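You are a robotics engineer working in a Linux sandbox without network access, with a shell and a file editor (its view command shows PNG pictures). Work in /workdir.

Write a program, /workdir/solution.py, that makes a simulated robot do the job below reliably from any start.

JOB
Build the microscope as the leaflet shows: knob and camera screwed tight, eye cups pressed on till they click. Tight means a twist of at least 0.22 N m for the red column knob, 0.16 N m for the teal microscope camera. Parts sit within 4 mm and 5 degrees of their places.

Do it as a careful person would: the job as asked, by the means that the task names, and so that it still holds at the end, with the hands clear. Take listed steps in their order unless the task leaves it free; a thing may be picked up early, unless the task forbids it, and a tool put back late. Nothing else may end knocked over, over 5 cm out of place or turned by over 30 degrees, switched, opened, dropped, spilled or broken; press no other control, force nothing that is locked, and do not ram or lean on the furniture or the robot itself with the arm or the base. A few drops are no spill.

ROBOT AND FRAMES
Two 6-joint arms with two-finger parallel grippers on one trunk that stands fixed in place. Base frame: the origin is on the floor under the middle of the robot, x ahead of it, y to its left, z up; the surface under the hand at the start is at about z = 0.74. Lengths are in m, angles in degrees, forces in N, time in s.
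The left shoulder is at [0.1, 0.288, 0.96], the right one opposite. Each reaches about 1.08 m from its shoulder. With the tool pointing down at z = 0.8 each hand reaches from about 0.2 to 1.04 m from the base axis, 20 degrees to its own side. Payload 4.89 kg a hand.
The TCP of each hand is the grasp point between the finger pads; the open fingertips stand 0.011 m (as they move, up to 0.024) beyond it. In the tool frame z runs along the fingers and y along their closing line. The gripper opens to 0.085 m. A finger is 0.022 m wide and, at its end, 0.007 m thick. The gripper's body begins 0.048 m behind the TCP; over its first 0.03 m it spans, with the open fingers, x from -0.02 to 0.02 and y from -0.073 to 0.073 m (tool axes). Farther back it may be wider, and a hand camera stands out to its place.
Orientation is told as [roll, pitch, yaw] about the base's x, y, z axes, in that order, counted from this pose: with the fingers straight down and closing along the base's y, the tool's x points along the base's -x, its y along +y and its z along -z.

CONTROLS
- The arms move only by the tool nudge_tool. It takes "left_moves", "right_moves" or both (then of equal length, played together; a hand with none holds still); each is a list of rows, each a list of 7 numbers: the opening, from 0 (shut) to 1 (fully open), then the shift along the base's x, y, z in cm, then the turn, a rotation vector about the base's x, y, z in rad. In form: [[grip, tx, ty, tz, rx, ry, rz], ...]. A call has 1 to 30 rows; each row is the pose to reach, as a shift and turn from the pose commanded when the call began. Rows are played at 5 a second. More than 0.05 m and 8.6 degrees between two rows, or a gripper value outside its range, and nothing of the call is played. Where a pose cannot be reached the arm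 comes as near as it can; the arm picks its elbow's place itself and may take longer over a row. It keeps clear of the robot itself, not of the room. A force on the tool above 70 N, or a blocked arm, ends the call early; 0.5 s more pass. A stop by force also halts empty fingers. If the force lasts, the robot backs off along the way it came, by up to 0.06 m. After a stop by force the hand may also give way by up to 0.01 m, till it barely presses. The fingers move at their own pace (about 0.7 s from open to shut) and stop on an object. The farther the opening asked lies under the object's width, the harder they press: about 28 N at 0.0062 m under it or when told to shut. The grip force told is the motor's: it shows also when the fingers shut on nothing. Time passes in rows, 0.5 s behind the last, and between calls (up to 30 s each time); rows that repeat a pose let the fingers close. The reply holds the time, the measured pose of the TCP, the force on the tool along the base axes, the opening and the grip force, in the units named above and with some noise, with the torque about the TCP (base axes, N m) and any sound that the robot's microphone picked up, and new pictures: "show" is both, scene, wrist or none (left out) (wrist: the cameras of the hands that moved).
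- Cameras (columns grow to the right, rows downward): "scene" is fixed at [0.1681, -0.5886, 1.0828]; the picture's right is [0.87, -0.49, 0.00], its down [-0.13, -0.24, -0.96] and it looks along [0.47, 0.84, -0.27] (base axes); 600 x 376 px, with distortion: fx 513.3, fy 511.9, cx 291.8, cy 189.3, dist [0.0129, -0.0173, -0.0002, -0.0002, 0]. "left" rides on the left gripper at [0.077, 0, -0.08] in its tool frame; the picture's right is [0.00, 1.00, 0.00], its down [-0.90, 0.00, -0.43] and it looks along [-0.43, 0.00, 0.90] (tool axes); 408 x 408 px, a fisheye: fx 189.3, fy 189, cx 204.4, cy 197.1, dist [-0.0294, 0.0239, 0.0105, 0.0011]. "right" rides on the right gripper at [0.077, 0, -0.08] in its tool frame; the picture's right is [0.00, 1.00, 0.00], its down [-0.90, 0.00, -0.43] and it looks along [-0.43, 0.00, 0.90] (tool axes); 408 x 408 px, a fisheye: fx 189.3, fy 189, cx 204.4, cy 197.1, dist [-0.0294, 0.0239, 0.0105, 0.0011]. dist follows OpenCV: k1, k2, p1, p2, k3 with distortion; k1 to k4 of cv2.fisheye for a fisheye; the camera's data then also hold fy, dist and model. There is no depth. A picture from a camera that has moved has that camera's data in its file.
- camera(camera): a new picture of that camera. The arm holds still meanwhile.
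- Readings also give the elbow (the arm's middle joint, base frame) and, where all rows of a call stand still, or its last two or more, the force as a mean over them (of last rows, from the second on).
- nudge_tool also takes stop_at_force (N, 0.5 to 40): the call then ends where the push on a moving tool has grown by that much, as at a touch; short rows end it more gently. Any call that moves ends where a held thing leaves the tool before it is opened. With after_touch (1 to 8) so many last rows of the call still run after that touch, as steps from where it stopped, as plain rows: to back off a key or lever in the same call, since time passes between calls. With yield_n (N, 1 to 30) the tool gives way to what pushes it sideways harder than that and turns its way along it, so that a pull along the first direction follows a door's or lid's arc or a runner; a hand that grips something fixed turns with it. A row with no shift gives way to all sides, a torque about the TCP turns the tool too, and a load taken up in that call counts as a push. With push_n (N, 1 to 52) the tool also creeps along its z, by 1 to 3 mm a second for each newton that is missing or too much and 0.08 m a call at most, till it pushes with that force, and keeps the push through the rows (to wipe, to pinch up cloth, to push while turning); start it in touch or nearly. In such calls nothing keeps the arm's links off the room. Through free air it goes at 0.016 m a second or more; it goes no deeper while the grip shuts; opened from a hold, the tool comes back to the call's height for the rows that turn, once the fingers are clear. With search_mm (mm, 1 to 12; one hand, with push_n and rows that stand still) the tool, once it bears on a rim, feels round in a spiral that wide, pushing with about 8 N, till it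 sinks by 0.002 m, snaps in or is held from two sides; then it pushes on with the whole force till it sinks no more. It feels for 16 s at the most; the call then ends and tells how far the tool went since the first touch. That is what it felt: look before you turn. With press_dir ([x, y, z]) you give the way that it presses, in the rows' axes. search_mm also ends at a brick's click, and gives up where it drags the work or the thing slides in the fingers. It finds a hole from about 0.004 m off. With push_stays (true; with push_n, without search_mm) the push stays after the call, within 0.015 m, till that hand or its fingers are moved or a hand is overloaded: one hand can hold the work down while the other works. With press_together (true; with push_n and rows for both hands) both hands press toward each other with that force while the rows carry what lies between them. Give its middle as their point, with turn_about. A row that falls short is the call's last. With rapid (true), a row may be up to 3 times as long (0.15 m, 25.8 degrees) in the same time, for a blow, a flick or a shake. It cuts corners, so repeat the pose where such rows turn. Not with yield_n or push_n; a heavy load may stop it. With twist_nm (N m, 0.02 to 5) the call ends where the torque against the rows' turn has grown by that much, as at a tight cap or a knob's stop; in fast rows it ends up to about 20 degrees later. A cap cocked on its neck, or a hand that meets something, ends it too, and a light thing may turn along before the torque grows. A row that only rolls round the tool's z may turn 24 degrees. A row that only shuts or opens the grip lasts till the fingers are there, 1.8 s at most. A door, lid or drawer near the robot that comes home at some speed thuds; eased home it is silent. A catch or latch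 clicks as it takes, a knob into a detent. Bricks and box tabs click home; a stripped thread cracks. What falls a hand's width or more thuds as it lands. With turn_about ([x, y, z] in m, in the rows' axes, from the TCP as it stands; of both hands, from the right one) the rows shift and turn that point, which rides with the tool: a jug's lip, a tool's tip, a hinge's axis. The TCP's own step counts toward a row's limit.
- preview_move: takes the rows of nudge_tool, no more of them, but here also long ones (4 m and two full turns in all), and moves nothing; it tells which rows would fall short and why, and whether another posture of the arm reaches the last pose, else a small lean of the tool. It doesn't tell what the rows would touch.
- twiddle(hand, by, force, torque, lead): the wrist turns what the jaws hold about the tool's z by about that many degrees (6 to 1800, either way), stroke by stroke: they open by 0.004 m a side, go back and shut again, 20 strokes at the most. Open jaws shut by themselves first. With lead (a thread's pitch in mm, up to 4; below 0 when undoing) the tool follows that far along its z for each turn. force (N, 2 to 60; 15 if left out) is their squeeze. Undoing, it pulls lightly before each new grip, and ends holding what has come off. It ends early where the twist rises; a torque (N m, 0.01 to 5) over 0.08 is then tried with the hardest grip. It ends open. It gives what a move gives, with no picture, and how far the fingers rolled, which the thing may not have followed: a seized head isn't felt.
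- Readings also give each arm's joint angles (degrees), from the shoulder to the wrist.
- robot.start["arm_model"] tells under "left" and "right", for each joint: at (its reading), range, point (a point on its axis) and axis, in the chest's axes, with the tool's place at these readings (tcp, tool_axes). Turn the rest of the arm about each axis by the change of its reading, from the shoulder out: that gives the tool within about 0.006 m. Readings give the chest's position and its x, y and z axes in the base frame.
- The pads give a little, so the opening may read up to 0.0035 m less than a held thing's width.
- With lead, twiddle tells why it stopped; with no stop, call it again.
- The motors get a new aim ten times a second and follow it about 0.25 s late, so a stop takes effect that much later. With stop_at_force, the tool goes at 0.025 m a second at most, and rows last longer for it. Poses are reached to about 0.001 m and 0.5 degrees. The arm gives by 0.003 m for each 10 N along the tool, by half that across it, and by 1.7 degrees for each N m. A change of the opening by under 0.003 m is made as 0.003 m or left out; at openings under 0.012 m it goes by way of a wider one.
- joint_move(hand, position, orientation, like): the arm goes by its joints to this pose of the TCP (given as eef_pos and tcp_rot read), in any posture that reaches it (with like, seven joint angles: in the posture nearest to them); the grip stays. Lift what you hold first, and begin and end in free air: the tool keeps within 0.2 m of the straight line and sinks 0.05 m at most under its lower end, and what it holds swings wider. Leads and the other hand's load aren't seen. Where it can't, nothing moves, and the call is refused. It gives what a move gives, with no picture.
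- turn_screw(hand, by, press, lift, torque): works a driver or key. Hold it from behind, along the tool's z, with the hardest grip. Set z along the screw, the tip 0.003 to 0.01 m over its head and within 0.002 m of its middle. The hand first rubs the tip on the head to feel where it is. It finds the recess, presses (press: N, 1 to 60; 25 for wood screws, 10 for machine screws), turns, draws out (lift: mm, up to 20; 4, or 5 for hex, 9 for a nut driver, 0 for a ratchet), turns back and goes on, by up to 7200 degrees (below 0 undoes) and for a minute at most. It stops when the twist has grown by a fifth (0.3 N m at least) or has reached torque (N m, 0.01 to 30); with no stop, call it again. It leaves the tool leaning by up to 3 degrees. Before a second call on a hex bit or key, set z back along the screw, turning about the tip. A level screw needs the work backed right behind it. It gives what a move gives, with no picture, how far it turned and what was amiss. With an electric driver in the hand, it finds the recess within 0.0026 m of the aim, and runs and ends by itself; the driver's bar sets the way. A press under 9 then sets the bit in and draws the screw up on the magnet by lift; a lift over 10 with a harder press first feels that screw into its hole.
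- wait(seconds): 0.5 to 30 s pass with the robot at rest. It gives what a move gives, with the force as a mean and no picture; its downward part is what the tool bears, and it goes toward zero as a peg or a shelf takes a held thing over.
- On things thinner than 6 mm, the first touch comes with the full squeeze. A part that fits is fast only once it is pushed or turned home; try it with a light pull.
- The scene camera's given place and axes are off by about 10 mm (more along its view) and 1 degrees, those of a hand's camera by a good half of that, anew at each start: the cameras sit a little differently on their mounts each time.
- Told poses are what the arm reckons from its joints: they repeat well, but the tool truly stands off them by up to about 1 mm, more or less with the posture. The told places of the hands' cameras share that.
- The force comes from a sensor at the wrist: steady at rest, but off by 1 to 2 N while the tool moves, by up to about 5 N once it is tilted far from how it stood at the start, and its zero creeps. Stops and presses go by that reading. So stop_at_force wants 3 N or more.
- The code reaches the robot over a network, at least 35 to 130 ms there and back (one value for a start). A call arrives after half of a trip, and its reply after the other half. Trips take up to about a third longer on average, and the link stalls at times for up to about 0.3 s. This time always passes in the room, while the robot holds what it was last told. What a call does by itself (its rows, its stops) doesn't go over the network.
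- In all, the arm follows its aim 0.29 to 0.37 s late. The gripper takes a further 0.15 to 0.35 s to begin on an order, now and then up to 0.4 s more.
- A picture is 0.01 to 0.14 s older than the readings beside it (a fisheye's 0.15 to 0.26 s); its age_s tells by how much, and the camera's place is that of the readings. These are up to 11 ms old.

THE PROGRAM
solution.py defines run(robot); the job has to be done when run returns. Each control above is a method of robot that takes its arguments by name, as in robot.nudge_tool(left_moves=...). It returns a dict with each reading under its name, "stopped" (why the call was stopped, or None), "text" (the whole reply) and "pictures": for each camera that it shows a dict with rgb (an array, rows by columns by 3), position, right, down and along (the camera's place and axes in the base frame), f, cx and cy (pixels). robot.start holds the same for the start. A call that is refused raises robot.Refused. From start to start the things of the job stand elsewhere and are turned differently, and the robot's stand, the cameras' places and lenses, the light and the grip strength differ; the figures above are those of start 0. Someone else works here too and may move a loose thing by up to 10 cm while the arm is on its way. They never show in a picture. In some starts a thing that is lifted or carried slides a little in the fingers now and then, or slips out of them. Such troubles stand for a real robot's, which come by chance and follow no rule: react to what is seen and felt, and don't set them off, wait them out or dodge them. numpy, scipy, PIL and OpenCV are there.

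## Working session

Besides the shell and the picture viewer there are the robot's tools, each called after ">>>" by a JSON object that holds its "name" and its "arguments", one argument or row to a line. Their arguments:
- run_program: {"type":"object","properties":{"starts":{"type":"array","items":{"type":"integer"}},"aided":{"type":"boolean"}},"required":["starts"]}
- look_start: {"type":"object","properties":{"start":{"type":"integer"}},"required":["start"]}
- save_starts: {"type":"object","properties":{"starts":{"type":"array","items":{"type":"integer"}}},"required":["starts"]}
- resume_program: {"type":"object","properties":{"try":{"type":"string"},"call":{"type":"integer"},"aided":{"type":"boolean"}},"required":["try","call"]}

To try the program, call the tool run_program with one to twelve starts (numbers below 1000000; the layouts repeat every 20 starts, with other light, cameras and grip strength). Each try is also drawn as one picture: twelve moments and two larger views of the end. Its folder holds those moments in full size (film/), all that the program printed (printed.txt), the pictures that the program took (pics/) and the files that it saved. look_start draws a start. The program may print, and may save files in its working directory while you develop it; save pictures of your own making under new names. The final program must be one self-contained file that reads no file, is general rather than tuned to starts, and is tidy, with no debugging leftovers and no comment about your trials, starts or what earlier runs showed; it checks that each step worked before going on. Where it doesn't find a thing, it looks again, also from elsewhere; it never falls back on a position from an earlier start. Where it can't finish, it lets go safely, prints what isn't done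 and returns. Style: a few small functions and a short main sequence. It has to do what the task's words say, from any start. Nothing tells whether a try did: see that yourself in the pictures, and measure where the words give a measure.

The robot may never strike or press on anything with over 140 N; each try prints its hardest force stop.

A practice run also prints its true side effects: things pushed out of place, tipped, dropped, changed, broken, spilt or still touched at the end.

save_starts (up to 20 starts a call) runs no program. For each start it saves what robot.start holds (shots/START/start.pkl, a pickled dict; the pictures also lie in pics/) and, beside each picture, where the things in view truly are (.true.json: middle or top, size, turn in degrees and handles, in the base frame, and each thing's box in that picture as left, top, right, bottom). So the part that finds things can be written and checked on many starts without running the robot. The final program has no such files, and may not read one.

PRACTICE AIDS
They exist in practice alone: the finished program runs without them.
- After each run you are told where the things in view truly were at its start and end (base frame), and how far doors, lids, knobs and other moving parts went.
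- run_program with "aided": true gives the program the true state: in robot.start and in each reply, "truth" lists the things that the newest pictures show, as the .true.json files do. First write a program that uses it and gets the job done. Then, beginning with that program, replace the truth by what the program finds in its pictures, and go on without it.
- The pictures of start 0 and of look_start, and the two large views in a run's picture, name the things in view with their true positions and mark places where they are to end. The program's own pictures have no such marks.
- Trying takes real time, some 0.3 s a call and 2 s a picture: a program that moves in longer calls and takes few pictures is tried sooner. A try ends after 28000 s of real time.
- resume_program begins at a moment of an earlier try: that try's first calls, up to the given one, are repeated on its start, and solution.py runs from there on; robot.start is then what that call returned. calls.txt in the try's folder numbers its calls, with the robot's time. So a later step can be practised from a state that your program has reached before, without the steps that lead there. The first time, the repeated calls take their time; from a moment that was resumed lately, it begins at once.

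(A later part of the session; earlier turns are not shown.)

```bash
cd /workdir; cat src/m3_arm.py src/m6_task.py src/m7_main.py
```

```text
# ---------------------------------------------------------------- the arms

LOST = "left the tool"

# Points round the lid of a wrist motor.
CAP = at_height(rim(disc(72), 19)[0], 39)


def tip_length(opening):
    """How far the fingertips stand beyond the TCP."""
    return np.sqrt(57.5 ** 2 - (opening / 2 - 5.5) ** 2) - 33


def balls(start, end, radius, count):
    return np.append(start, radius) + np.arange(count)[:, None] / max(1, count - 1) * np.append(np.subtract(end, start), 0)


@functools.lru_cache(200)
def hand_balls(opening):
    """Balls (x, y, z, radius) that fill the gripper and its camera, in the tool frame."""
    y, tip = opening / 2, tip_length(opening)
    half = [balls((-8, y + 3.5, tip - 3.5), (8, y + 3.5, tip - 3.5), 3.5, 4),
            balls((20, 0, -95), (20, 8, -95), 15, 1), balls((0, 22, -90), (0, 22, -115), 20, 2)]
    for x in (-1, 1):
        half += [balls((5 * x, y + 7, tip - 12), (5 * x, y + 7, tip - 40), 7, 5),
                 balls((9 * x, y + 24, tip - 45), (9 * x, 58, -75), 11, 4),
                 balls((9 * x, y + 9, tip - 46), (9 * x, 14, -70), 9, 4),
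                 balls((9 * x, 8, -59), (9 * x, 44, -84), 11, 3)]
    half += [balls((-44, 8, -94), (-44, 8, -108), 13, 2)]
    middle = [balls((45, 0, -102), (85, 0, -98), 20, 4), balls((0, 0, -120), (0, 0, -150), 39, 2)]
    return np.vstack(half + [np.vstack(half) * [1, -1, 1, 1]] + middle)


def hand_at(pose, opening):
    hand = hand_balls(opening)
    return np.column_stack([apply(pose, hand[:, :3]), hand[:, 3]])


class Arm:
    """One arm with its camera. Its posture is (azimuth, reach, height, pitch, swing, roll)."""

    def __init__(self, robot, name):
        self.robot, self.name, self.reply = robot, name, robot.start
        self.side = 1 if name == "left" else -1
        self.shoulder = np.array([60.0, 420 * self.side, 960])
        self.mount, self.opening = np.zeros(6), 85.0
        self.load = self.hold = self.grasp = self.source = self.berth = None

    def read(self, key):
        return np.array(self.reply[f"{self.name}_{key}"])

    @property
    def pose(self):
        pose = shift(*1000 * self.read("eef_pos"))
        pose[:3, :3] = Rotation.from_euler("xyz", self.read("tcp_rot"), degrees=True).as_matrix()
        return pose @ DOWN

    @property
    def width(self):
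        return 1000 * self.read("gripper_width")

    def posture(self, pose):
        x, y, z = pose[:3, 3] - 242 * pose[:3, 2] - self.shoulder
        ahead = np.sqrt(max(x * x + y * y - 134 ** 2, 1))
        azimuth = np.degrees(np.arctan2(y, x) + self.side * np.arctan2(134, ahead))
        m = turn("z", -azimuth) @ pose @ DOWN
        pitch, swing, roll = np.arctan2(m[0, 2], m[2, 2]), -np.arcsin(m[1, 2]), np.arctan2(m[1, 0], m[1, 1])
        return np.r_[azimuth, ahead - 100 * np.cos(pitch), z + 100 * np.sin(pitch), np.degrees([pitch, swing, roll])]

    def links(self, posture):
        """The poses of the shoulder, the wrist's first joint, its middle and the tool."""
        azimuth, reach, height, pitch, swing, roll = posture
        shoulder = shift(*self.shoulder) @ turn("z", azimuth)
        wrist = shoulder @ shift(reach, 0, height) @ turn("y", pitch)
        middle = wrist @ shift(100, -134 * self.side) @ turn("x", swing)
        return shoulder, wrist, middle, middle @ turn("z", roll) @ DOWN @ shift(z=242)

    def pose_of(self, posture):
        return self.links(posture)[-1]

    @staticmethod
    def reaches(posture):
        _, reach, height, pitch, swing, roll = posture
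        return (190 < np.hypot(reach, height) < 808 and reach > 110 and -95 < pitch < 50
                and abs(swing) < 65 and abs(roll) < 168)

    def arm_balls(self, posture):
        shoulder, wrist, middle, _ = self.links(posture)
        span = np.hypot(*posture[1:3])
        rise = np.arctan2(posture[2], posture[1]) + np.arccos(min(1, (425 ** 2 + span ** 2 - 392 ** 2) / (850 * span)))
        elbow, inward = 425 * np.array([np.cos(rise), 0, np.sin(rise)]), np.array([0, -self.side, 0])
        forearm_end = elbow + 1.04 * ([posture[1], 0, posture[2]] - elbow)
        return np.vstack([balls(*apply(shoulder, np.array([138 * inward, elbow + 138 * inward])), 66, 8),
                          balls(*apply(shoulder, np.array([elbow, forearm_end])), 54, 11),
                          balls(*apply(wrist, np.outer([-5, 134], inward)), 54, 6),
                          balls(*apply(middle, np.array([[-114, 0, 0], [-50, 0, 0]])), 52, 3),
                          balls(*apply(middle, np.array([[0, 0, 26], [0, 0, -60]])), 49, 4),
                          at_height(apply(wrist @ turn("x", -90 * self.side), CAP), 20)])

    def body(self, pose, opening):
        """Balls that fill the arm and its hand at a pose."""
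        return np.vstack([self.arm_balls(self.posture(pose)), hand_at(pose, opening)])

    def look(self):
        return View(self, self.robot.camera(camera=self.name)["pictures"][self.name])

    def has_load(self):
        """Whether the fingers' opening and a picture both show the load in the hand."""
        if self.width < self.grasp.width - 5:
            return False
        load = Thing(self.load.name, self.pose @ self.hold)
        log("has load", locate(Thing(load.name, load.pose), [self.look()], [], (2, 1, 3, 0, 0, 0), (4, 2.5, 1.5), self.pose))  #D
        return locate(load, [self.look()], [], (2, 1, 3, 0, 0, 0), (4, 2.5, 1.5), self.pose).share > 0.35

    def send(self, steps, **options):
        """Play shifts and turns from the present pose; tell why the arm stopped, if it did."""
        rows = [[self.opening / 85, *(step[:3] / 10), *np.radians(step[3:])] for step in steps]
        self.reply = self.robot.nudge_tool(**{f"{self.name}_moves": np.array(rows).tolist()}, **options)
        if self.reply["stopped"] and not options: log("STOPPED", heard(self), self.width)  #D
        if "thud" in self.reply["text"] or "crack" in self.reply["text"] or "leant" in self.reply["text"]: log("HEARD", heard(self), self.posture(self.pose))  #D
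        if self.load and (self.width < 2 or LOST in self.reply["text"]) and not self.has_load():
            part, self.load = self.load, None
            part.pose, part.missing = shift(*(self.pose @ self.hold)[:2, 3], TABLE), True
            raise Trouble(f"the {part.name} slipped out of the hand")
        return self.reply["stopped"]

    def play(self, poses, **options):
        """Go through poses that lie a row apart, till something stops the arm. A light grip may seem lost, and hold."""
        while poses:
            stopped = self.send([difference(self.pose, pose) for pose in poses[:30]], **options)
            if stopped and LOST not in self.reply["text"]:
                return stopped
            ways = [norm(difference(self.pose, pose) * [1, 1, 1, 6, 6, 6]) for pose in poses[:30]]
            poses = poses[np.argmin(ways) if stopped else 30:]
        return None

    def sweep(self, postures):
        """Poses a row apart along a line through postures."""
        poses = [self.pose_of(postures[0])]
        for start, end in zip(postures, postures[1:]):
            fine = [self.pose_of(posture) for posture in np.linspace(start, end, 7)]
            steps = np.array([difference(a, b) for a, b in zip(fine, fine[1:])])
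            count = int(6 * max(norm(steps[:, :3], axis=1).max() / 42, norm(steps[:, 3:], axis=1).max() / 7.5)) + 1
            poses += [self.pose_of(posture) for posture in np.linspace(start, end, count + 1)[1:]]
        return poses[1:]


# ---------------------------------------------------------------- taking and carrying parts

def line(start, end, step):
    """Poses from one pose to another, no more than a step apart, with a rest at the end."""
    gap, origin = difference(start, end), start[:3, 3]
    count = int(max(norm(gap[:3]) / step, norm(gap[3:]) / 5)) + 1
    return [shift(*origin) @ motion(gap * min(1, k / count)) @ shift(*-origin) @ start for k in range(1, count + 2)]


def slide(arm, goal, step=20, **options):
    return arm.play(line(arm.pose, goal, step), **options)


def grip(arm, opening):
    arm.opening = opening
    arm.play([arm.pose] * 2)


def see_part(world, view, part):
    """Fit a part on the bench to a close view; mark it as missing if it matches badly, or better somewhere near."""
    others = [other for other in world.things if other is not part]
    match = locate(part, [view], others)
    part.missing = match.share < 0.68 * part.usual
    if slant(part.pose) < 1 and part.pose[2, 3] < TABLE + 1:
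        chart = Chart([view], mat_of(world.bench), part.pose[:3, 3], 60)
        rival = Thing(part.name, next(chart.guesses(probes_of(part.name, SAME), others, period_of(part.name, SAME)))[1])
        count = locate(rival, [view], others).count
        part.missing |= count > (2 if part in world.confirmed else 1.3) * match.count
        log("rival", count, match.count, difference(part.pose, rival.pose))  #D
    return match


def approach(world, plan):
    """Check a part and its neighbours from close by; tell the tool's pose for the grasp."""
    arm, grasp, part = plan.arm, plan.grasp, plan.part
    part.pose, arm.opening, arm.grasp = plan.source, grasp.ajar, grasp
    world.go(arm, part.pose @ grasp.tool @ shift(z=-BACK))
    view = arm.look()
    match = see_part(world, view, part)
    log("before grasp", match.share, difference(plan.source, part.pose)); snap(world, view, "pre")  #D
    if part in world.confirmed and match.share < 0.68 * part.usual:
        part.pose, part.missing = plan.source, match.share < 0.2
    world.inspect(view)
    if any(thing.missing for thing in world.things) or turn_by_hole(view, part):
        raise Trouble("something is not as it was")
    slide(arm, part.pose @ grasp.tool @ shift(z=20 - BACK))
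    return part.pose @ grasp.tool


def draw_nearer(world, plan):
    """Hook a part by a hole and draw it along the bench."""
    arm, tool = plan.arm, approach(world, plan)
    slide(arm, shift(z=8) @ tool, stop_at_force=6)
    slide(arm, shift(z=-6) @ tool, 2, stop_at_force=4)
    log("touch", difference(tool, arm.pose), feel(arm))  #D
    pressed = shift(z=-2) @ arm.pose
    arm.play([pressed] * 3 + line(pressed, shift(*(plan.target - plan.source)[:3, 3]) @ pressed, 4))
    log("dragged", difference(tool, arm.pose), feel(arm), heard(arm))  #D
    slide(arm, LIFT @ arm.pose)
    plan.part.pose, plan.part.missing = plan.target, True


def take(world, plan):
    arm, grasp, part, tool = plan.arm, plan.grasp, plan.part, approach(world, plan)
    blocked = slide(arm, tool, stop_at_force=6)
    if not blocked:
        grip(arm, SQUEEZE.get(part.name, 0))
    log("gripped", blocked, arm.width, arm.read("grip_force"), feel(arm), difference(arm.pose, tool))  #D
    if blocked or abs(arm.width - grasp.width) > 3.8:
        grip(arm, grasp.ajar)
        slide(arm, tool @ shift(z=-BACK))
        part.missing = True
        raise Trouble(f"the hand did not get hold of the {part.name}")
    arm.load, arm.hold, arm.source = part, inv(arm.pose) @ part.pose, part.pose


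def see_hold(arm, view):
    """Find how the load sits in the hand: as it was gripped, unless it has clearly slid down or sagged."""
    part, gripped = arm.load, arm.pose @ arm.hold
    slid, pads = Thing(part.name, gripped), arm.pose @ shift(z=tip_length(arm.width) - 6) @ DOWN @ turn("y", -arm.grasp.tilt)
    starts = [pads @ shift(z=-z) @ turn("y", sag) @ inv(pads) @ gripped for z, sag in ((0, 0), (5, 0), (0, 6), (0, -6))]
    loose = refit(slid, [view], [], starts, (0, 1, 5, 0, 6, 1), (5, 3, 2, 1.5), pads)
    firm = refit(part, [view], [], [gripped], (2, 1, 0, 0, 0, 0), (3, 2, 1.5), arm.pose)
    log("hold", firm.share, firm.count, difference(SAME, inv(arm.pose) @ part.pose @ inv(arm.hold))[:2], "loose", loose.share, loose.count, difference(SAME, inv(arm.pose) @ slid.pose @ inv(arm.hold)), arm.width, "SLID" * bool(loose.count > 1.3 * firm.count))  #D
    if loose.count > 1.3 * firm.count:
        part.pose = slid.pose
    arm.hold = inv(arm.pose) @ part.pose


def height(arm, seat):
    return (inv(seat) @ arm.pose @ arm.hold)[2, 3]


def lower(arm, seat, z, step, force):
    """Move the load along its seat's axis to a height, or till it bears; tell the height that it got to."""
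    slide(arm, shift(*(z - height(arm, seat)) * seat[:3, 2]) @ arm.pose, step, stop_at_force=force)
    log("lower", z, "at", difference(SAME, inv(seat) @ arm.pose @ arm.hold), feel(arm), heard(arm)[:30])  #D
    return height(arm, seat)


def release(arm, opening):
    part, arm.load = arm.load, None
    part.pose = arm.pose @ arm.hold
    grip(arm, opening)
    slide(arm, arm.pose @ shift(z=-BACK))


def set_down(world, arm, spot):
    """Put the load on the bench."""
    part = arm.load
    world.go(arm, LIFT @ spot @ inv(arm.hold))
    view = arm.look()
    see_hold(arm, view)
    snap(world, view, "carry")  #D
    slide(arm, shift(z=18) @ spot @ inv(arm.hold))
    slide(arm, shift(z=-8) @ spot @ inv(arm.hold), 2, stop_at_force=4)
    log("lowered", difference(spot, arm.pose @ arm.hold), feel(arm))  #D
    release(arm, arm.grasp.ajar)
    part.pose, view = spot, arm.look()
    match = see_part(world, view, part)
    log("set down", match.share, part.missing, difference(spot, part.pose)); snap(world, view, "down")  #D


# ---------------------------------------------------------------- fitting parts

# A part, the part that takes it, its seat in that one's frame, and how deep it goes in.
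Step = namedtuple("Step", "part host seat depth")
STEPS = [Step("heat pad", "base", shift(0, -35, 18), 17), Step("board holder", "base", shift(0, -35, 26), 9),
         *pair(lambda s: Step("jaw", "board holder", shift(28 * s), 12)),
         Step("long spacer", "base", shift(0, 75, 48), 140), Step("ring light", "base", shift(0, 12, 88), 100),
         Step("focus arm", "base", shift(0, 15, 116), 72), Step("short spacer", "base", shift(0, 75, 166), 22),
         Step("knob", "base", shift(0, 75, 188), 12), Step("zoom body", "focus arm", shift(0, -50, -15), 33),
         Step("head", "zoom body", shift(0, -5.3, 74.3), 10),
         *pair(lambda s: Step("eyepiece", "head", tube_mouth(s) @ shift(z=-20), 20)),
         *[Step("eye cup", "eyepiece", shift(z=43), 6)] * 2,
         Step("adapter", "head", shift(0, 23.3, 31.5), 20), Step("camera", "adapter", shift(z=37.3), 6)]
HOVER = 16

# The opening to hold a soft part with, so that it stays round.
SQUEEZE = {"eye cup": 31.5}

# The twist that counts as tight, the twist to stop at, the push to turn with, and how much deeper to grip for that.
# The adapter is loose in its tube: only a firm push, with the camera deep in the hand, keeps it from turning along.
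Thread = namedtuple("Thread", "tight limit push sink")
THREADS = {"knob": Thread(0.27, 0.33, 3, 0), "camera": Thread(0.19, 0.21, 38, 30)}


def aim(world, arm, host, seat, depth):
    """Bring the load over its seat, by what the camera shows of both; tell the seat's pose."""
    world.go(arm, host.pose @ seat @ shift(z=depth + HOVER) @ inv(arm.hold))
    view, base = arm.look(), world.built[0]
    before = host.pose  #D
    see_hold(arm, view)
    match = locate(base, [view], world.things, (2, 2, 0, 0, 0, 1), (3, 2, 1.5), riders=world.built)
    log("stack", match.share, difference(SAME, inv(before) @ host.pose)); snap(world, view, "hover")  #D
    if match.share < 0.2 and base not in world.confirmed:
        base.missing = True
        raise Trouble("the microscope is not where it was")
    if host is not base:
        match = locate(host, [view], world.things, (0.5, 0.5, 0, 0, 0, 0.5), (2, 1.5), host.pose)
        log("host", match.share, difference(SAME, inv(before) @ host.pose))  #D
    for z in depth + HOVER - 2, depth + 2:
        slide(arm, host.pose @ seat @ shift(z=z) @ inv(arm.hold), 6)
    return host.pose @ seat


def insert(arm, seat, depth):
    """Slide the load home, feeling round wherever it catches."""
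    level = depth
    for _ in range(3):
        if level > 24:
            lower(arm, seat, level - 4, 1, 8)
        if lower(arm, seat, -3, 1 if level < 24 else 3, 8) < 2.4:
            return True
        arm.play([arm.pose] * 3, push_n=8, search_mm=3, press_dir=(-seat[:3, 2]).tolist())
        level = height(arm, seat)
        log("search", difference(SAME, inv(seat) @ arm.pose @ arm.hold), feel(arm), heard(arm))  #D
    return level < np.clip(depth / 3, 4, 10)


def roll(arm, degrees, step, **options):
    """Turn the hand about its own axis, clockwise as seen from behind it."""
    angles = np.linspace(0, degrees, int(abs(degrees) / step) + 2)[1:]
    return arm.send([np.r_[0, 0, 0, arm.pose[:3, 2] * angle] for angle in angles], **options)


def regrip(arm, seat, sink):
    """Open the hand, turn it back by whole quarter turns and grip again, that much deeper than at first."""
    level, above = max(0.5, height(arm, seat)), (seat @ arm.grasp.tool)[:3, 3]
    grip(arm, 62)
    slide(arm, shift(*above + [0, 0, level] - arm.pose[:3, 3]) @ arm.pose)
    roll(arm, -90 * ((165 - arm.posture(arm.pose)[5]) // 90), 22)
    slide(arm, shift(*above + [0, 0, level - sink] - arm.pose[:3, 3]) @ arm.pose)
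    grip(arm, 0)
    arm.hold = shift(z=-sink) @ inv(arm.grasp.tool)


def screw(arm, seat, thread):
    """Run the load down its thread stroke by stroke, and tighten it."""
    lower(arm, seat, -1, 1, 4)
    push, stopped = 3, None
    for stroke in range(24):
        zero, room = arm.read("torque")[2], min(arm.posture(arm.pose)[5] + 160, 330)
        if stopped:
            stopped = roll(arm, 32, 2.5, push_n=push, twist_nm=thread.limit)
            twist = abs(arm.read("torque")[2] - zero)
            log("tighten", twist, height(arm, seat), arm.posture(arm.pose)[5], feel(arm), arm.width, heard(arm)[:60])  #D
            if (stopped or twist > thread.tight) and height(arm, seat) < 3:
                return True
            stopped = twist > 0.12
        else:
            stopped = roll(arm, room, 12, push_n=push, twist_nm=0.15)
            log("stroke", difference(SAME, inv(seat) @ arm.pose @ arm.hold)[:3], arm.posture(arm.pose)[5], feel(arm), arm.width, heard(arm)[:60])  #D
        push = thread.push if stroke else 3
        regrip(arm, seat, thread.sink if stroke else 0)
    return False


def square_up(world, arm, seat):
    """Turn the camera, with the adapter under it, till its socket lies as in the leaflet."""
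    regrip(arm, seat, 0)
    view, socket = arm.look(), Thing("socket", arm.pose @ arm.hold)
    snap(world, view, "socket")  #D
    match = refit(socket, [view], [], [socket.pose, socket.pose @ turn("z", 90)], (2, 2, 0, 0, 0, 0), (3, 2))
    log("socket", match.share, difference(world.built[0].pose, socket.pose))  #D
    roll(arm, difference(world.built[0].pose, socket.pose)[5] % 180, 8)


def press(arm, seat):
    """Press an eye cup on with a fingertip on either side of its rim, till it snaps."""
    start, axis, lean = arm.pose, seat[:3, 2], arm.pose[:3, 0] @ seat[:3, 2]
    touch = shift(*seat[:3, 3] + 15.8 * axis - start[:3, 3]) @ start @ shift(11 * np.sign(lean.round(1)), 0, -tip_length(26))
    arm.opening = 26
    slide(arm, touch @ shift(z=-30))
    slide(arm, shift(*6 * axis) @ touch)
    snapped = False
    for force in (20, 28, 35):
        slide(arm, shift(*-14 * axis) @ touch, 1.5, stop_at_force=force)
        log("press", force, (inv(seat) @ arm.pose)[:3, 3] - (inv(seat) @ touch)[:3, 3], feel(arm))  #D
        if snapped := "snap" in arm.reply["text"]:
            break
        slide(arm, shift(*3 * axis) @ touch)
    slide(arm, start)
    return snapped


def look_at_seat(world, views, part, seat):
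    """The pose of a part on its seat, if the pictures show it there, though perhaps only loosely."""
    start = seat @ turn("z", difference(SAME, inv(seat) @ part.pose)[5])
    trial, others = Thing(part.name, start), set(world.things) - {part}
    match = refit(trial, views, others, [start, start @ shift(z=6)], (1, 1, 3, 2, 2, 2), (4, 3, 2, 1.5), start)
    log("on seat", len(views), match.share, difference(SAME, inv(start) @ trial.pose))  #D
    return trial.pose if match.share > (0.36 if len(views) == 1 else 0.28) else None


def sits_right(world, views, part, seat):
    pose = look_at_seat(world, views, part, seat)
    return pose is not None and (inv(seat) @ pose)[2, 3] < 5 and slant(inv(seat) @ pose) < 4.5


def seat_views(world, step, seat):
    return circle(world, seat[:3, 3] + [0, 0, step.depth + 110], 0)


def fit_load(world, arm, step, seat):
    """Put the load that hovers over its seat home, let go of it and look whether it stays."""
    part = arm.load
    if part.name in THREADS:
        if not screw(arm, seat, THREADS[part.name]):
            release(arm, arm.grasp.ajar)
            raise Defeat(f"the {part.name} did not get tight")
        if part.name == "camera":
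            square_up(world, arm, seat)
    elif not (lower(arm, seat, -1, 1, 6) < 3.5 if part.name == "eye cup" else insert(arm, seat, step.depth)):
        lower(arm, seat, step.depth + HOVER, 4, 15)
        raise Trouble(f"the {part.name} did not go in")
    release(arm, arm.grasp.ajar)
    if part.name == "eye cup" and not press(arm, seat):
        log("NO SNAP")  #D
        print("An eye cup was pressed on, but not heard to click.")
    part.pose, views = shift(*seat[:3, 3] - part.pose[:3, 3]) @ part.pose, [arm.look()]
    snap(world, views[0], "post")  #D
    if not sits_right(world, views, part, seat) and not sits_right(world, views + seat_views(world, step, seat), part, seat):
        part.missing = True
        raise Trouble(f"the {part.name} does not sit right")
    before = part.pose  #D
    match = locate(part, views, world.things, (1, 1, 0.3, 0.5, 0.5, 1), (3, 2, 1.5), part.pose)
    log("released", match.share, difference(SAME, inv(before) @ part.pose))  #D
    world.built.append(part)
    world.inspect(views[0])


def host_of(world, step):
    hosts = [thing for thing in world.built if thing.name == step.host]
    host = hosts[sum(thing.name == step.part for thing in world.built) % len(hosts)]
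    if FOLDS.get(host.name) == 2 and abs(difference(host.pose, world.built[0].pose)[5]) > 90:
        host.pose = host.pose @ turn("z", 180)
    return host


def is_at(part, seat, depth):
    x, y, z = (inv(seat) @ part.pose)[:3, 3]
    return np.hypot(x, y) < 5 and -5 < z < depth + 4


def choose(world, step, seat):
    """The plan for a step; a part that is on its seat already comes first."""
    parts = [part for part in world.named(step.part) if part not in world.built]
    parts = [part for part in parts if is_at(part, seat, step.depth)] or parts
    for planner in make_plan, plan_clearing, plan_hooking:
        plan = cheapest(*(planner(world, part, seat, step.depth + HOVER, part.name in THREADS) for part in parts))
        if plan.arm:
            log("plan", plan.cost, plan.arm.name, plan.part.name, difference(DOWN, plan.grasp.tool), plan.grasp.width, "FERRY" * plan.ferry, slant(plan.source), slant(plan.target))  #D
            return plan
    raise Defeat(f"the {step.part} is out of reach")


def carry_out(world, step, plan, host):
    """Fit a step's part, or bring a part to a better spot."""
    if not plan.grasp.width:
        return draw_nearer(world, plan)
    take(world, plan)
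    if is_at(plan.part, plan.target, step.depth) and not plan.ferry:
        return fit_load(world, plan.arm, step, plan.target)
    slide(plan.arm, LIFT @ plan.arm.pose)
    if plan.ferry:
        return set_down(world, plan.arm, plan.target)
    return fit_load(world, plan.arm, step, aim(world, plan.arm, host, inv(host.pose) @ plan.target, step.depth))


def tidy(world, step, seat):
    """Put back what a hand still holds, free the hands and find what is missing."""
    for arm in world.arms:
        if arm.load:
            set_down(world, arm, arm.source)
        elif arm.grasp and world.clearance(arm, [arm.pose])[1] < 2:
            grip(arm, arm.grasp.ajar)
            slide(arm, arm.pose @ shift(z=-BACK))
    while thing := next((thing for thing in world.things if thing.missing), None):
        thing.missing, wanted = False, thing.name == step.part
        world.confirmed.add(thing)
        near = wanted and norm((thing.pose - seat)[:2, 3]) < 60
        if near and (pose := look_at_seat(world, seat_views(world, step, seat), thing, seat)) is not None:
            thing.pose = pose
        elif not find_again(world, thing) and wanted:
            raise Defeat(f"the {thing.name} is not to be found")


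def build(world, step):
    """Do one step of the leaflet, in several attempts if need be."""
    count, world.confirmed, world.tried = len(world.built), set(), []
    for _ in range(14):
        checkpoint(world, "==== " + step.part)  #D
        try:
            tidy(world, step, host_of(world, step).pose @ step.seat)
            host = host_of(world, step)
            plan = choose(world, step, host.pose @ step.seat)
            world.tried += [(plan.arm, pose @ plan.grasp.tool) for pose in (plan.source, plan.target)]
            carry_out(world, step, plan, host)
        except Trouble as trouble:
            log("TROUBLE", trouble)  #D
            print(f"{step.part}: {trouble}")
        if len(world.built) > count:
            return
    raise Defeat(f"the {step.part} could not be fitted")


# ---------------------------------------------------------------- the job

def clear_off(world):
    """Put down what the hands hold, and draw them away."""
    for arm in world.arms:
        with contextlib.suppress(Trouble):
            if arm.load:
                set_down(world, arm, arm.source)
        with contextlib.suppress(Trouble):
            world.park(arm)


def run(robot):
    world = World(robot)
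    try:
        survey(world)
        for step in STEPS:
            build(world, step)
        print("The microscope is built.")
    except (Defeat, Trouble, robot.Refused) as reason:
        print(f"Stopped, as {reason}. Not fitted:", ", ".join(step.part for step in STEPS[max(0, len(world.built) - 1):]))
    clear_off(world)
```

```bash
cd /workdir; cat runs/023_start309/log.txt | cut -c1-260; cat src/dev.py; ls runs/023_start309
```

```text
 465 1104.4 CHECKPOINT ==== eye cup
 465 1104.4 plan 2.04 right eye cup [0.00 0.00 27.36 0.00 0.00 0.00] 33.80  0.00 30.93
 468 1116.8 rival 83.67 84.57 [0.02 -0.01 0.00 0.00 0.00 -45.00]
 468 1116.8 before grasp 0.65 [-0.57 0.17 0.00 0.00 0.00 0.00]
 471 1123.9 gripped None 31.60 [1.60] [-1.10 -0.10 0.90 -0.05 -0.18 0.02] [0.43 -0.98 -0.04 0.07 0.07 0.01]
 474 1129.5 hold 0.30 42.48 [-0.28 0.38] loose 0.35 50.84 [0.77 0.08 -0.38 0.00 -2.52 -0.00] 31.60 
 474 1129.5 stack 0.53 [-0.40 0.35 0.24 -0.18 -0.00 -0.30]
 474 1129.5 host 0.40 [-0.44 0.57 0.24 -0.18 -0.00 -0.30]
 477 1135.3 lower -1 at [-0.15 -0.29 -0.17 0.00 0.11 -0.10] [0.70 -0.60 -1.00 0.00 -0.03 0.05] 
 482 1145.5 press 20 [1.53 -0.37 -4.43] [0.30 -0.40 -0.90 0.01 -0.06 0.06]
 484 1149.9 press 28 [1.34 0.14 -4.35] [-11.60 -0.10 12.80 -0.02 0.02 0.03]
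 486 1153.2 press 35 [1.55 0.18 -4.62] [-13.20 0.50 17.70 0.05 0.09 0.07]
 488 1155.4 STOPPED stopped in row 3 (right hand): the held thing left the tool; the commanded pose is now the measured one 25.60
 489 1156.8 NO SNAP
 490 1156.8 on seat 1 0.63 [0.29 0.58 -0.92 -0.24 0.54 0.00]
 490 1156.8 released 0.60 [0.20 0.58 -0.01 -0.02 0.02 -0.00]
 490 1156.8 CHECKPOINT end


import pickle, time, traceback, base64, os
_LOG = open("log.txt", "w")
_SNAPS = []
class Counting:
    def __init__(self, robot, n=0):
        self._r, self.n, self.start, self.Refused, self.last = robot, n, robot.start, robot.Refused, robot.start
    def __getattr__(self, k):
        f = getattr(self._r, k)
        def call(**a):
            self.n += 1
            r = f(**a)
            if "time" in r: self.last = r
            for l in r.get("text", "").splitlines():
                if l.startswith("heard"): log("SOUND", l)
            return r
        return call
_R = None
def fmt(a):
    if isinstance(a, np.ndarray):
        if a.shape == (4, 4): a = difference(SAME, a)
        return "[" + " ".join(f"{v:.2f}" for v in a.ravel()) + "]"
    return f"{a:.2f}" if isinstance(a, (float, np.floating)) else str(a)
def log(*a):
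    print(f"{_R.n:4d} {_R.last.get('time', 0):6.1f}", *map(fmt, a), file=_LOG, flush=True)
def feel(arm):
    return np.r_[arm.read("ft_force"), arm.read("torque")]
def heard(arm):
    L = [l for l in arm.reply["text"].splitlines() if not l.startswith(("left_", "right_", "chest", "time", "left joints", "right joints"))]
    return " | ".join(l[:110] for l in L).replace("the force on the tool changed by as much as was asked; the commanded pose now ","F")
def state(world):
    T = world.things
    return dict(bench=world.bench, room=[(t.name, t.pose, [tuple(p) for p in t.shape]) for t in world.room],
                things=[(t.name, t.pose) for t in T], built=[T.index(t) for t in world.built],
                usual=[t.usual for t in T], missing=[i for i, t in enumerate(T) if t.missing], grasps=[(a.grasp and tuple(a.grasp), a.source) for a in world.arms],
                builder=world.arms.index(world.builder),
                arms=[(a.mount, a.opening, T.index(a.load) if a.load else None, a.hold) for a in world.arms])
def restore(robot, s):
    w = World.__new__(World)
    w.confirmed, w.tried = set(), []
    w.robot, w.arms, w.views, w.bench = robot, [Arm(robot, "left"), Arm(robot, "right")], [], s["bench"]
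    w.room = [Thing(n, p, [Prism(*q) for q in sh]) for n, p, sh in s["room"]]
    w.things = [Thing(n, p) for n, p in s["things"]]
    for t, u in zip(w.things, s.get("usual", ())): t.usual = u
    for i in s.get("missing", ()): w.things[i].missing = True
    for a, (g, source) in zip(w.arms, s.get("grasps", ())): a.grasp, a.source = g and Grasp(*g[:5]), source
    w.built, w.builder = [w.things[i] for i in s["built"]], w.arms[s["builder"]]
    for a, t in zip(w.arms, s["arms"]):
        a.mount, a.opening, load, a.hold = t[0], *t[-3:]
        a.load = None if load is None else w.things[load]
    for a in w.arms: a.berth = max([a.pose_of([z * a.side, 270, 440, 0, 0, 0]) for z in range(30, -70, -10)], key=lambda p: min(25, w.gap(a.body(p, 85))))
    return w
def snap(world, view, tag):
    _SNAPS.append(dict(tag=tag, n=_R.n, picture=view.lens, hand=view.arm.name, tool=view.tool, width=view.width,
                       state=state(world), truth=_R.last.get("truth")))
def checkpoint(world, tag):
    pickle.dump(state(world), open(f"state_{_R.n}.pkl", "wb"))
    log("CHECKPOINT", tag)
def dev_run(robot, body, resume=None):
    global _R
    resume = min(resume, key=lambda r: abs(r[0] - robot.start["time"]))[1:] if resume and robot.start["time"] > 0 else None
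    _R = Counting(robot, resume[0] if resume else 0)
    world = restore(_R, pickle.loads(base64.b64decode(resume[1]))) if resume else None
    try:
        body(_R, world)
    except Exception:
        log(traceback.format_exc())
        print(traceback.format_exc()[-500:])
    pickle.dump(_SNAPS, open("snaps.pkl", "wb"))
    print("calls", _R.n, "cpu", round(time.process_time()), "MB", __import__("resource").getrusage(0).ru_maxrss // 1024)
calls.txt
film
film.png
log.txt
pics
printed.txt
snaps.pkl
solution.py
state_465.pkl
state_490.pkl
```

```bash
cd /workdir; cat src/m4_world.py src/m5_plan.py
```

```text
# ---------------------------------------------------------------- the room, and ways through it

def box(low, high):
    low, high = np.array(low, float), np.array(high, float)
    return [Prism(rect(*(high - low)[:2], 0, *(high + low)[:2] / 2), low[2], high[2], "")]


class World:
    """The arms, the room and the things that have been found."""

    def __init__(self, robot):
        self.robot, self.arms = robot, [Arm(robot, "left"), Arm(robot, "right")]
        self.views = [View(arm, robot.start["pictures"][arm.name]) for arm in self.arms]
        self.things, self.built, self.confirmed, self.tried = [], [], set(), []
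        self.place_room(30)

    def place_room(self, doubt):
        """The bench stands in a corner; the side wall in front of it carries a cabinet."""
        self.bench = find_bench(self.views)
        walls = (box((-1500, -doubt, -900), (900, 300, 1500)) + box((700 - doubt, -1800, -900), (900, 0, 1500))
                 + box((-900, -175 - doubt, 290), (-335, 0, 630)))
        self.room = [Thing("bench", self.bench, box((0, -1500, -60), (700, 0, 0))), Thing("walls", self.bench, walls),
                     Thing("stand", SAME, box((-60, -530, 700), (165, 530, 800)))]
        for arm in self.arms:
            folded = [arm.pose_of([azimuth * arm.side, 270, 440, 0, 0, 0]) for azimuth in range(30, -70, -10)]
            arm.berth = max(folded, key=lambda pose: min(25, *self.clearance(arm, [pose])))

    def other(self, arm):
        return self.arms[arm is self.arms[0]]

    def named(self, name):
        return [thing for thing in self.things if thing.name == name]

    def gap(self, balls, ignore=(), least=30.0):
        """The least distance between some balls and the things round them, up to a limit."""
        middle = balls[:, :3].mean(0)
        span = (norm(balls[:, :3] - middle, axis=1) + balls[:, 3]).max()
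        for thing in self.room + self.things:
            if thing in ignore or norm(middle - thing.pose[:3, 3]) > span + thing.radius + least:
                continue
            near = balls[norm(balls[:, :3] - thing.pose[:3, 3], axis=1) < thing.radius + balls[:, 3] + least]
            if len(near):
                least = min(least, (distance(thing.shape, apply(inv(thing.pose), near[:, :3])) - near[:, 3]).min())
        return least

    def clearance(self, arm, poses):
        """How close the arm's links, and its hand with the load, come to anything at these poses."""
        bodies = [arm.body(pose, max(arm.width, arm.opening)) for pose in poses]
        if arm.load:
            bodies += [at_height(apply(pose @ arm.hold, arm.load.points[::2]), 1) for pose in poses]
        bodies = np.vstack(bodies)
        return np.array([self.gap(bodies[which], [arm.load]) for which in (bodies[:, 3] > 45, bodies[:, 3] <= 45)])

    def crowding(self, arm, poses, their_pose):
        """The least distance from the other arm at these poses."""
        mine, theirs = np.vstack([arm.body(pose, 85) for pose in poses]), self.other(arm).body(their_pose, 85)
        theirs, mine = theirs[theirs[:, 3] > 10], mine[mine[:, 3] > 10]
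        return (norm(mine[:, None, :3] - theirs[:, :3], axis=2) - mine[:, None, 3] - theirs[:, 3]).min()

    def route(self, arm, goal):
        """Poses that lead clear of everything to the goal, or None."""
        ends = arm.posture(arm.pose), arm.posture(goal)
        margins, best = self.clearance(arm, [arm.pose, goal]) - 1, (0, None)
        for vias in detours(arm, ends) if arm.reaches(ends[1]) else ():
            poses = arm.sweep([ends[0], *vias, ends[1]])
            gaps = self.clearance(arm, poses)
            spare = (gaps - margins.clip(None, 4)).min()
            roomy = (gaps > margins.clip(None, [20, 15])).all()
            if (roomy or spare > best[0]) and self.crowding(arm, poses[::-2], self.other(arm).pose) > 30:
                best = spare + 1, poses
                if roomy:
                    break
        return best[1]

    def go(self, arm, goal):
        poses = self.route(arm, goal)
        if not poses:
            self.park(self.other(arm))
            poses = self.route(arm, goal)
        if not poses:
            raise Trouble(f"the {arm.name} arm has no free way")
        stopped = arm.play(poses + [goal] * 2)
        if stopped or norm(difference(arm.pose, goal)) > 8:
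            raise Trouble(f"the {arm.name} arm did not get there ({stopped})")

    def park(self, arm):
        """Fold an arm up, as far to its own side as the room allows."""
        if norm(difference(arm.pose, arm.berth)) > 10:
            arm.play(self.route(arm, arm.berth))

    def inspect(self, view):
        """Mark the loose things that a picture does not show where they were."""
        for thing in set(self.things[2:]) - {*self.built, *self.confirmed, view.arm.load}:
            if norm(thing.pose[:3, 3] - view.pose[:3, 3]) < 420 and in_sight(view, thing, self.things) > 0.5:
                trial = Thing(thing.name, thing.pose)
                share = locate(trial, [view], set(self.things) - {thing}, (2, 2, 0, 0, 0, 3), (3, 1.5)).share
                if share < 0.27 and not thing.missing: log("MISSING", thing.name, share); snap(self, view, "missing")  #D
                thing.missing |= share < 0.27


def raised(arm, posture, z, reach):
    """The posture with the tool at least that high and the arm stretched no farther than that."""
    height = min(posture[2] + max(0, z - arm.pose_of(posture)[2, 3]), 620)
    return np.r_[posture[0], min(posture[1], reach, np.sqrt(795 ** 2 - height ** 2)), height, posture[3:]]


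def detours(arm, ends):
    """Postures to pass through between two others: above the two at first, then anywhere round about."""
    for reach, z in itertools.product((800, 550, 380), (900, 970, 1040, 1110, 1180)):
        yield [raised(arm, end, z, reach) for end in ends]
    yield []
    rng = np.random.default_rng(0)
    for z in np.linspace(880, 1150, 50):
        vias = [raised(arm, end + rng.uniform(0, 0.5) * (other - end) + rng.normal(0, [8, 70, 0, 0, 0, 0]), z, 800)
                for end, other in (ends, ends[::-1])]
        if all(map(arm.reaches, vias)):
            yield vias


# ---------------------------------------------------------------- looking round

LEANS = [(0, -22, 0), (65, 8, -12), (140, 0, 15), (35, 20, 0), (-50, -8, 18), (-120, 10, -15)]
CLOSE_LEANS = [(0, -10, 0), (90, 0, 10), (160, 0, 0), (-90, 0, -10)]
SEARCH_ORDER = ["base", "heat pad", "focus arm", "ring light", "zoom body", "head", "board holder", "knob", "camera",
                "jaw", "jaw", "long spacer", "eyepiece", "eyepiece", "short spacer", "adapter", "eye cup", "eye cup"]


def glance(world, arm, spot, lean):
    """A picture from about that spot, with the hand leant by (roll, pitch, swing); None if there is no way."""
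    azimuth = arm.posture(shift(*spot) @ DOWN)[0]
    attitude = turn("z", azimuth) @ turn("y", lean[1]) @ turn("x", lean[2]) @ turn("z", lean[0]) @ DOWN
    middle = apply(world.bench, np.array([100, -520, 0]))
    pulls = [(middle - spot) * [1, 1, 0], (arm.shoulder - spot) * [1, 1, 0]]
    shifts = [a * pulls[0] + b * pulls[1] for a in np.linspace(0, 1, 11) for b in np.linspace(0, 0.4, 11)]
    for goal in (shift(*(spot + pull)) @ attitude for pull in sorted(shifts, key=norm)):
        if arm.reaches(arm.posture(goal)) and world.clearance(arm, [goal]).min() > 18:
            with contextlib.suppress(Trouble):
                world.go(arm, goal)
                return arm.look()
            break
    return None


def tour(world):
    """Pictures of the whole bench, taken with both hands."""
    spots, views = apply(world.bench, np.c_[[130, 340] * 6, np.linspace(-150, -850, 12), [260] * 12]), []
    for arm, share in zip(world.arms[::-1], (spots[6:], spots[5::-1])):
        world.park(world.other(arm))
        views += filter(None, (glance(world, arm, spot, lean) for spot, lean in zip(share, LEANS)))
    return views


def circle(world, place, radius):
    """Pictures from all round a place."""
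    arm = min(world.arms, key=lambda arm: norm(arm.shoulder - place) - 150 * (arm is world.builder))
    world.park(world.other(arm))
    spots = place + radius * np.array([[0, 1, 0], [-1, 0, 0], [0, -1, 0], [1, 0, 0]])
    return list(filter(None, (glance(world, arm, spot, lean) for spot, lean in zip(spots, CLOSE_LEANS))))


def above(thing):
    return apply(thing.pose, thing.points.mean(0)) * [1, 1, 0] + [0, 0, TABLE + 230]


def search(world, thing, views, place, half):
    """The best match for a thing round a place, however it lies or leans, as a share of the usual; and the thing there."""
    built = world.built if thing in world.built else []
    others = [other for other in world.things if other not in (thing, *built) and not other.missing]
    results, floors = [], [mat_of(world.bench)] + ([] if built else [plate_of(world.built[0].pose)])
    for chart in (Chart(views, floor, place, half + thing.radius) for floor in floors):
        results += [(*chart.find(thing.name, others, rest), chart, rest) for rest in ([SAME] if built else rests(thing.name))]
        results.sort(key=lambda result: -result[0])
        if built or results[0][0] > 0.7 * thing.usual:
            break
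    else:
        results += [chart.find(thing.name, others, rest, True) for _, _, chart, rest in results[:2]]
    match, pose, *_ = max(results, key=lambda result: result[0])
    log("again", thing.name, thing.usual, np.array([r[0] for r in results]), pose[:3, 3], slant(pose), difference(thing.pose, pose)); [snap(world, v, "again") for v in views[-4:]]  #D
    return match / thing.usual / (0.6 if built else 1), Thing(thing.name, pose)


def find_again(world, thing):
    """Look for a thing round its last place, farther round, and then all over the bench."""
    place, views = above(thing), []
    for radius, least in (0, 0.66), (120, 0.58), (250, 0.5), (900, 0.4):
        views += circle(world, place, radius) if radius < 900 else tour(world)
        match, found = search(world, thing, views, place, 130 + radius)
        if 0.4 < match < 0.9 and norm(above(found) - place) + radius > 70:
            views += circle(world, above(found), 0)
            match, found = search(world, thing, views, place, 130 + radius)
        if match > least:
            move = found.pose @ inv(thing.pose)
            for each in world.built if thing in world.built else [thing]:
                each.pose = move @ each.pose
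            for view in views:
                turn_by_hole(view, thing)
                world.inspect(view)
            return True
    return False


def survey(world):
    """Look the bench over with both hands, calibrate their cameras and find all the things."""
    unknown = box((0, -1500, 0), (700, 0, 205)) + box((470, -1500, 0), (700, 0, 320))
    world.room.append(Thing("unknown", world.bench, unknown))
    world.views += tour(world)
    for arm in world.arms:
        calibrate(arm, [view for view in world.views if view.arm is arm])
    world.place_room(0)
    chart = Chart(world.views, mat_of(world.bench), world.bench[:3, 3], 1100)
    for name in ("leaflet", "power supply"):
        world.things.append(Thing(name, next(chart.guesses(front_probes(name)))[1]))
    for name in SEARCH_ORDER:
        match, pose = chart.find(name, world.things)
        log("found", name, match, pose)  #D
        thing = Thing(name, pose)
        thing.missing, thing.usual = match < 0.24, max(match, thing.usual)
        world.things.append(thing)
    world.built = world.named("base")
    world.builder = min(world.arms, key=lambda arm: norm(arm.shoulder - world.built[0].pose[:3, 3]))
    world.views += circle(world, apply(world.built[0].pose, np.array([0, -20, 250])), 0)
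    match = adjust(world.builder, world.views, world.things[2:], world.things[2:])
    log("adjust", match.share, world.builder.mount)  #D
    adjust(world.other(world.builder), world.views, [], world.things[2:])


# ---------------------------------------------------------------- choosing grasps

TILTS = (0, 10, -10, 20, -20, 30, -30, 40, -40, 50, -50)
BACK, ROUGH, LIFT = 85, 10, shift(z=40)

# Where the pads go (x, y and their lowest z), the turns of the closing line from the part's y, the width, a handicap,
# the hand's tilts, and how much wider it opens. A rough grip only serves to move a part on the bench.
Grip = namedtuple("Grip", "x y low yaws width cost tilts ajar", defaults=(0, TILTS, 12))
GRIPS = {
    "heat pad": [Grip(x, 0, 1.5, [0], 50, abs(x) / 20) for x in (0, -20, 20)],
    "board holder": [Grip(0, 0, 2, [0], 50), Grip(0, 0, 4, [90], 39.3, 4, ajar=6)],
    "jaw": [Grip(0, 0, 14, [90], 16), Grip(0, 0, 14.5, [0], 40, 0.5), Grip(0, 0, 2, [0], 40, ROUGH, ())],
    "long spacer": [Grip(0, 0, 20, [0], 36)],
    "short spacer": [Grip(0, 0, 5, [0], 36)],
    "ring light": [Grip(0, y, 1.5, [90, 270], 28.2, abs(y - 18) / 10) for y in (10, 18, 26)]
    + [Grip(0, 63, 8, [90, 270], 40, 3), Grip(0, 63, 11.5, [0, 180], 40, 4)],
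    "focus arm": [Grip(0, 56, 26, [90, 270], 44), Grip(0, 26, 22, [90, 270], 72.6, 1),
                  Grip(0, 45, 24, [0, 180], 73.8, 4)],
    "knob": [Grip(0, 0, 3, [0], 33.6)],
    "zoom body": [Grip(0, 0, 50, [0], 56), Grip(0, 0, 44, [90], 69.5, 1)],
    "head": [Grip(0, 22, 7, [90, 270], 56), Grip(0, 23.3, 32, range(0, 360, 30), 30, 3),
             Grip(0, 7.2, 4, [0, 180], 64, ROUGH, ())],
    "eyepiece": [Grip(0, 0, 23, [0], 30)],
    "eye cup": [Grip(0, 0, 4, [0], 33.8)],
    "adapter": [Grip(0, 0, 23, [0], 30.3)],
    "camera": [Grip(0, 0, 23, [0], 37.8)],
}
Grasp = namedtuple("Grasp", "cost tool tilt width ajar")
Hold = namedtuple("Hold", "cost arm grasp pose")
Plan = namedtuple("Plan", "cost arm grasp part source target ferry")
NO_PLAN = Plan(np.inf, *[None] * 6)


def cheapest(*options):
    return min(options, key=lambda option: option[0])


@functools.cache
def grasps(name, fallen):
    """The tool's poses in a part's frame. A fallen part may be taken from any side."""
    found = []
    for grip in GRIPS[name]:
        tip, ajar = tip_length(grip.width), min(85, grip.width + grip.ajar)
        for tilt, yaw in itertools.product(grip.tilts, grip.yaws):
            height = grip.low + 11 * abs(np.sin(np.radians(tilt))) + 6 * np.cos(np.radians(tilt))
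            tool = shift(grip.x, grip.y, height) @ turn("z", yaw) @ turn("y", tilt) @ DOWN @ shift(z=6 - tip)
            found.append(Grasp(grip.cost + abs(tilt) / 10, tool, tilt, grip.width, ajar))
        for tilt, yaw, depth in itertools.product(range(-165, 181, 15) if fallen else (), grip.yaws, (7, 0)):
            tool = shift(grip.x, grip.y, grip.low + 6) @ turn("z", yaw) @ turn("y", tilt) @ DOWN @ shift(z=depth - tip)
            found.append(Grasp(ROUGH + grip.cost % ROUGH + 2 * (depth == 0), tool, tilt, grip.width, ajar))
    hands = [np.vstack([hand_at(grasp.tool @ shift(z=-z), grasp.ajar) for z in (0, 15, 35, 60)]) for grasp in found]
    return [grasp for grasp, hand in zip(found, hands) if (distance(SHAPES[name], hand[:, :3]) - hand[:, 3]).min() > 1.5]


def strain(arm, pose, grasp, lift):
    """How awkward it is to hold a part at a pose, lift it and draw back from it; infinite if out of reach."""
    tool = pose @ grasp.tool
    lean = 180 - slant(tool)
    postures = np.array([arm.posture(each) for each in (tool, lift @ tool, tool @ shift(z=-BACK))]) if lean < 82 else []
    if lean >= 82 or not all(map(arm.reaches, postures)):
        return np.inf
    stretch, roll = np.hypot(*postures[:, 1:3].T).max(), np.abs(postures[:, 5]).max()
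    return max(0, stretch - 780) / 15 + (roll / 150) ** 2 + (grasp.cost >= ROUGH) * (lean / 40) ** 2


def tightness(world, arm, part, pose, grasp, lift):
    """How tight it is for the hand to come, grip and lift there; infinite if it would touch something."""
    tool, back = pose @ grasp.tool, pose @ grasp.tool @ shift(z=-BACK)
    if world.gap(hand_at(tool, grasp.ajar), [part], 1) < 0.8:
        return np.inf
    balls = np.vstack([arm.body(tool @ shift(z=-z), grasp.ajar) for z in (0, 15, 35, 60, BACK)]
                      + [arm.body(shift(*k * lift[:3, 3]) @ tool, grasp.width) for k in np.linspace(0, 1, 4)])
    if world.gap(balls, [part], 1) < 0.8:
        return np.inf
    balls[balls[:, 3] < 8, :3] += 8 * lift[:3, 3] / norm(lift[:3, 3])
    if world.gap(balls, [part], 3) < 2.5 or world.crowding(arm, [lift @ tool, back], world.other(arm).berth) < 35:
        return np.inf
    balls[balls[:, 3] > 45, 3] += 6
    tries = sum(other is arm and norm(difference(tool, tried)) < 15 for other, tried in world.tried)
    return (10 - world.gap(balls, [part], 10)) ** 2 / 20 + tries * (tries - 1) / 2


def stance(world, arm, part, pose, grasp, lift):
    """The cost and the pose of the turn of a symmetric part that suits the arm best."""
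    best = np.inf, None
    for cost, twin in sorted(((strain(arm, twin, grasp, lift), twin) for twin in twins(part.name, pose)), key=lambda o: o[0]):
        if cost < best[0] - 0.1:
            best = cheapest(best, (cost + askew(twin, grasp) + tightness(world, arm, part, twin, grasp, lift), twin))
    return best


def askew(pose, grasp):
    """A handicap for fingers that would not close level on a fallen part."""
    return (slant(pose) > 45) * 20 * (pose @ grasp.tool)[2, 1] ** 2


def holds(world, part, pose, lift):
    """The ways for either arm to hold a part at a pose, best first."""
    found = []
    for arm, grasp in itertools.product(world.arms, grasps(part.name, slant(pose) > 45)):
        cost, twin = stance(world, arm, part, pose, grasp, lift)
        found.append(Hold(cost + grasp.cost + 2 * (arm is not world.builder), arm, grasp, twin))
    return sorted((hold for hold in found if hold.cost < np.inf), key=lambda hold: hold.cost)


def best_at(world, part, options, pose, limit=np.inf):
    """The best of some holds that serves at a pose on the bench too: the cost of both, the hold and that pose."""
    best = limit, None, None
    for hold in options:
        if hold.cost < best[0]:
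            cost, twin = stance(world, hold.arm, part, pose, hold.grasp, LIFT)
            best = cheapest(best, (hold.cost + cost, hold, twin))
    return best


def free_spots(world, part, rest):
    """Poses on the bench with room round them for the part to lie that way, the roomiest first."""
    spots = []
    for x, y in itertools.product(range(70, 400, 30), range(-780, -100, 30)):
        for yaw in range(0, period_of(part.name, rest), 45):
            pose = world.bench @ shift(x, y) @ turn("z", yaw) @ rest
            points = apply(pose, part.points[::3])
            gap = world.gap(at_height(points, 0), [part, world.room[0]], 60)
            if gap > 18 and apply(inv(world.bench), points)[:, 0].min() > 25:
                spots.append((norm(pose[:3, 3] - part.pose[:3, 3]) / 100 - min(gap, 30) - gap / 15, pose))
    return [pose for _, pose in sorted(spots, key=lambda spot: spot[0])]


def plan_ferry(world, part, pickings, fittings, best):
    """A way to stand a part up on a spot from where it can be fitted, if that is better than the best plan so far."""
    for count, spot in enumerate(free_spots(world, part, SAME) if pickings else ()):
        if best.cost < pickings[0].cost + fittings[0].cost + 2 + count / 25:
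            break
        onward = best_at(world, part, fittings, spot, best.cost - pickings[0].cost - 2)[0] + 2
        cost, picking, target = best_at(world, part, pickings, spot, best.cost - onward) if onward < np.inf else [None] * 3
        if picking:
            best = Plan(cost + onward, picking.arm, picking.grasp, part, picking.pose, target, True)
    return best


def plan_turnover(world, part, pickings):
    """A way to lay a fallen part on its side, such that it can be stood up from there."""
    sides = [rest for rest in rests(part.name) if abs(rest[2, 2]) < 0.5]
    spots = [free_spots(world, part, rest)[:60] for rest in sides]
    for spot in itertools.chain(*zip(*spots)):
        cost, picking, target = best_at(world, part, pickings, spot)
        raisings = holds(world, part, spot, LIFT) if picking else []
        if any(best_at(world, part, raisings, shift(*spot[:2, 3], TABLE) @ turn("z", yaw))[1] for yaw in (0, 90, 180, 270)):
            return Plan(cost + 100, picking.arm, picking.grasp, part, picking.pose, target, True)
    return NO_PLAN


def make_plan(world, part, seat, lift, upright):
    """The best way to bring a part to its seat, or else to a spot from where that can be done."""
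    fittings = [hold for hold in holds(world, part, seat, shift(*lift * seat[:3, 2]))
                if hold.grasp.cost < ROUGH and not (upright and hold.grasp.tilt)]
    cost, fitting, source = best_at(world, part, fittings, part.pose)
    best = Plan(cost, fitting.arm, fitting.grasp, part, source, fitting.pose, False) if fitting else NO_PLAN
    if fittings and cost > fittings[0].cost + 3:
        pickings = holds(world, part, part.pose, LIFT)
        best = plan_ferry(world, part, pickings, fittings, best)
        if pickings and not best.arm and slant(part.pose) > 45:
            best = plan_turnover(world, part, pickings)
    return best


def plan_clearing(world, part, seat, lift, upright):
    """A way to move aside a neighbour that keeps the hand from a part."""
    middle, loose = apply(part.pose, part.points.mean(0)), set(world.things[2:]) - {part, *world.built}
    for other in sorted(loose, key=lambda other: norm(other.pose[:3, 3] - middle))[:4]:
        pose, other.pose = other.pose, SAME
        helps = make_plan(world, part, seat, lift, upright).arm
        other.pose = pose
        pickings = holds(world, other, pose, LIFT) if helps else []
        for spot in free_spots(world, other, SAME) if pickings else ():
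            cost, picking, target = best_at(world, other, pickings, spot) if norm(spot[:3, 3] - middle) > 200 else [None] * 3
            if picking:
                return Plan(cost, picking.arm, picking.grasp, other, picking.pose, target, True)
    return NO_PLAN


def burden(world, arm, part, pose, grasp):
    cost = strain(arm, pose, grasp, LIFT)
    return cost + tightness(world, arm, part, pose, grasp, LIFT) if cost < np.inf else cost


def hooks(world, part):
    """The ways for either arm to set a corner of its shut fingertips into a pin hole of a flat part, best first."""
    found, plate = [], part.shape[0]
    holes = [shift(x, y, plate.top) for x, y, radius, *_ in plate.holes if radius < 4]
    for arm, hole, yaw, tilt, a, b in itertools.product(world.arms, holes, range(0, 360, 6), (40, 45, 50), (1, -1), (1, -1)):
        corner = turn("z", np.degrees(np.arctan2(-b, a))) @ shift(11 * a, 7 * b, -tip_length(0))
        grasp = Grasp(0, hole @ turn("z", yaw) @ turn("y", tilt) @ DOWN @ corner, tilt, 0, 0)
        found.append(Hold(burden(world, arm, part, part.pose, grasp), arm, grasp, part.pose))
    return sorted((hold for hold in found if hold.cost < np.inf), key=lambda hold: hold.cost)


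def plan_hooking(world, part, *_):
    """A way to draw a flat part that no hand can grip nearer."""
    points, ways = apply(part.pose, part.points), []
    for length, angle in itertools.product((50, 75, 100), range(120, 250, 15)):
        way = length * turn("z", angle)[:3, 0]
        if min(world.gap(at_height(points + k * way, 0), [part, world.room[0]]) for k in (0.3, 0.6, 1)) > 12:
            ways.append(way)
    for way, hook in itertools.product(sorted(ways, key=lambda way: way[0]), hooks(world, part)[:30]):
        poses = [shift(*k * way - [0, 0, 3]) @ part.pose for k in np.linspace(1, 0, 6)]
        if all(burden(world, hook.arm, part, pose, hook.grasp) < hook.cost + 3 for pose in poses):
            return Plan(hook.cost, hook.arm, hook.grasp, part, part.pose, shift(*way) @ part.pose, True)
    return NO_PLAN
```

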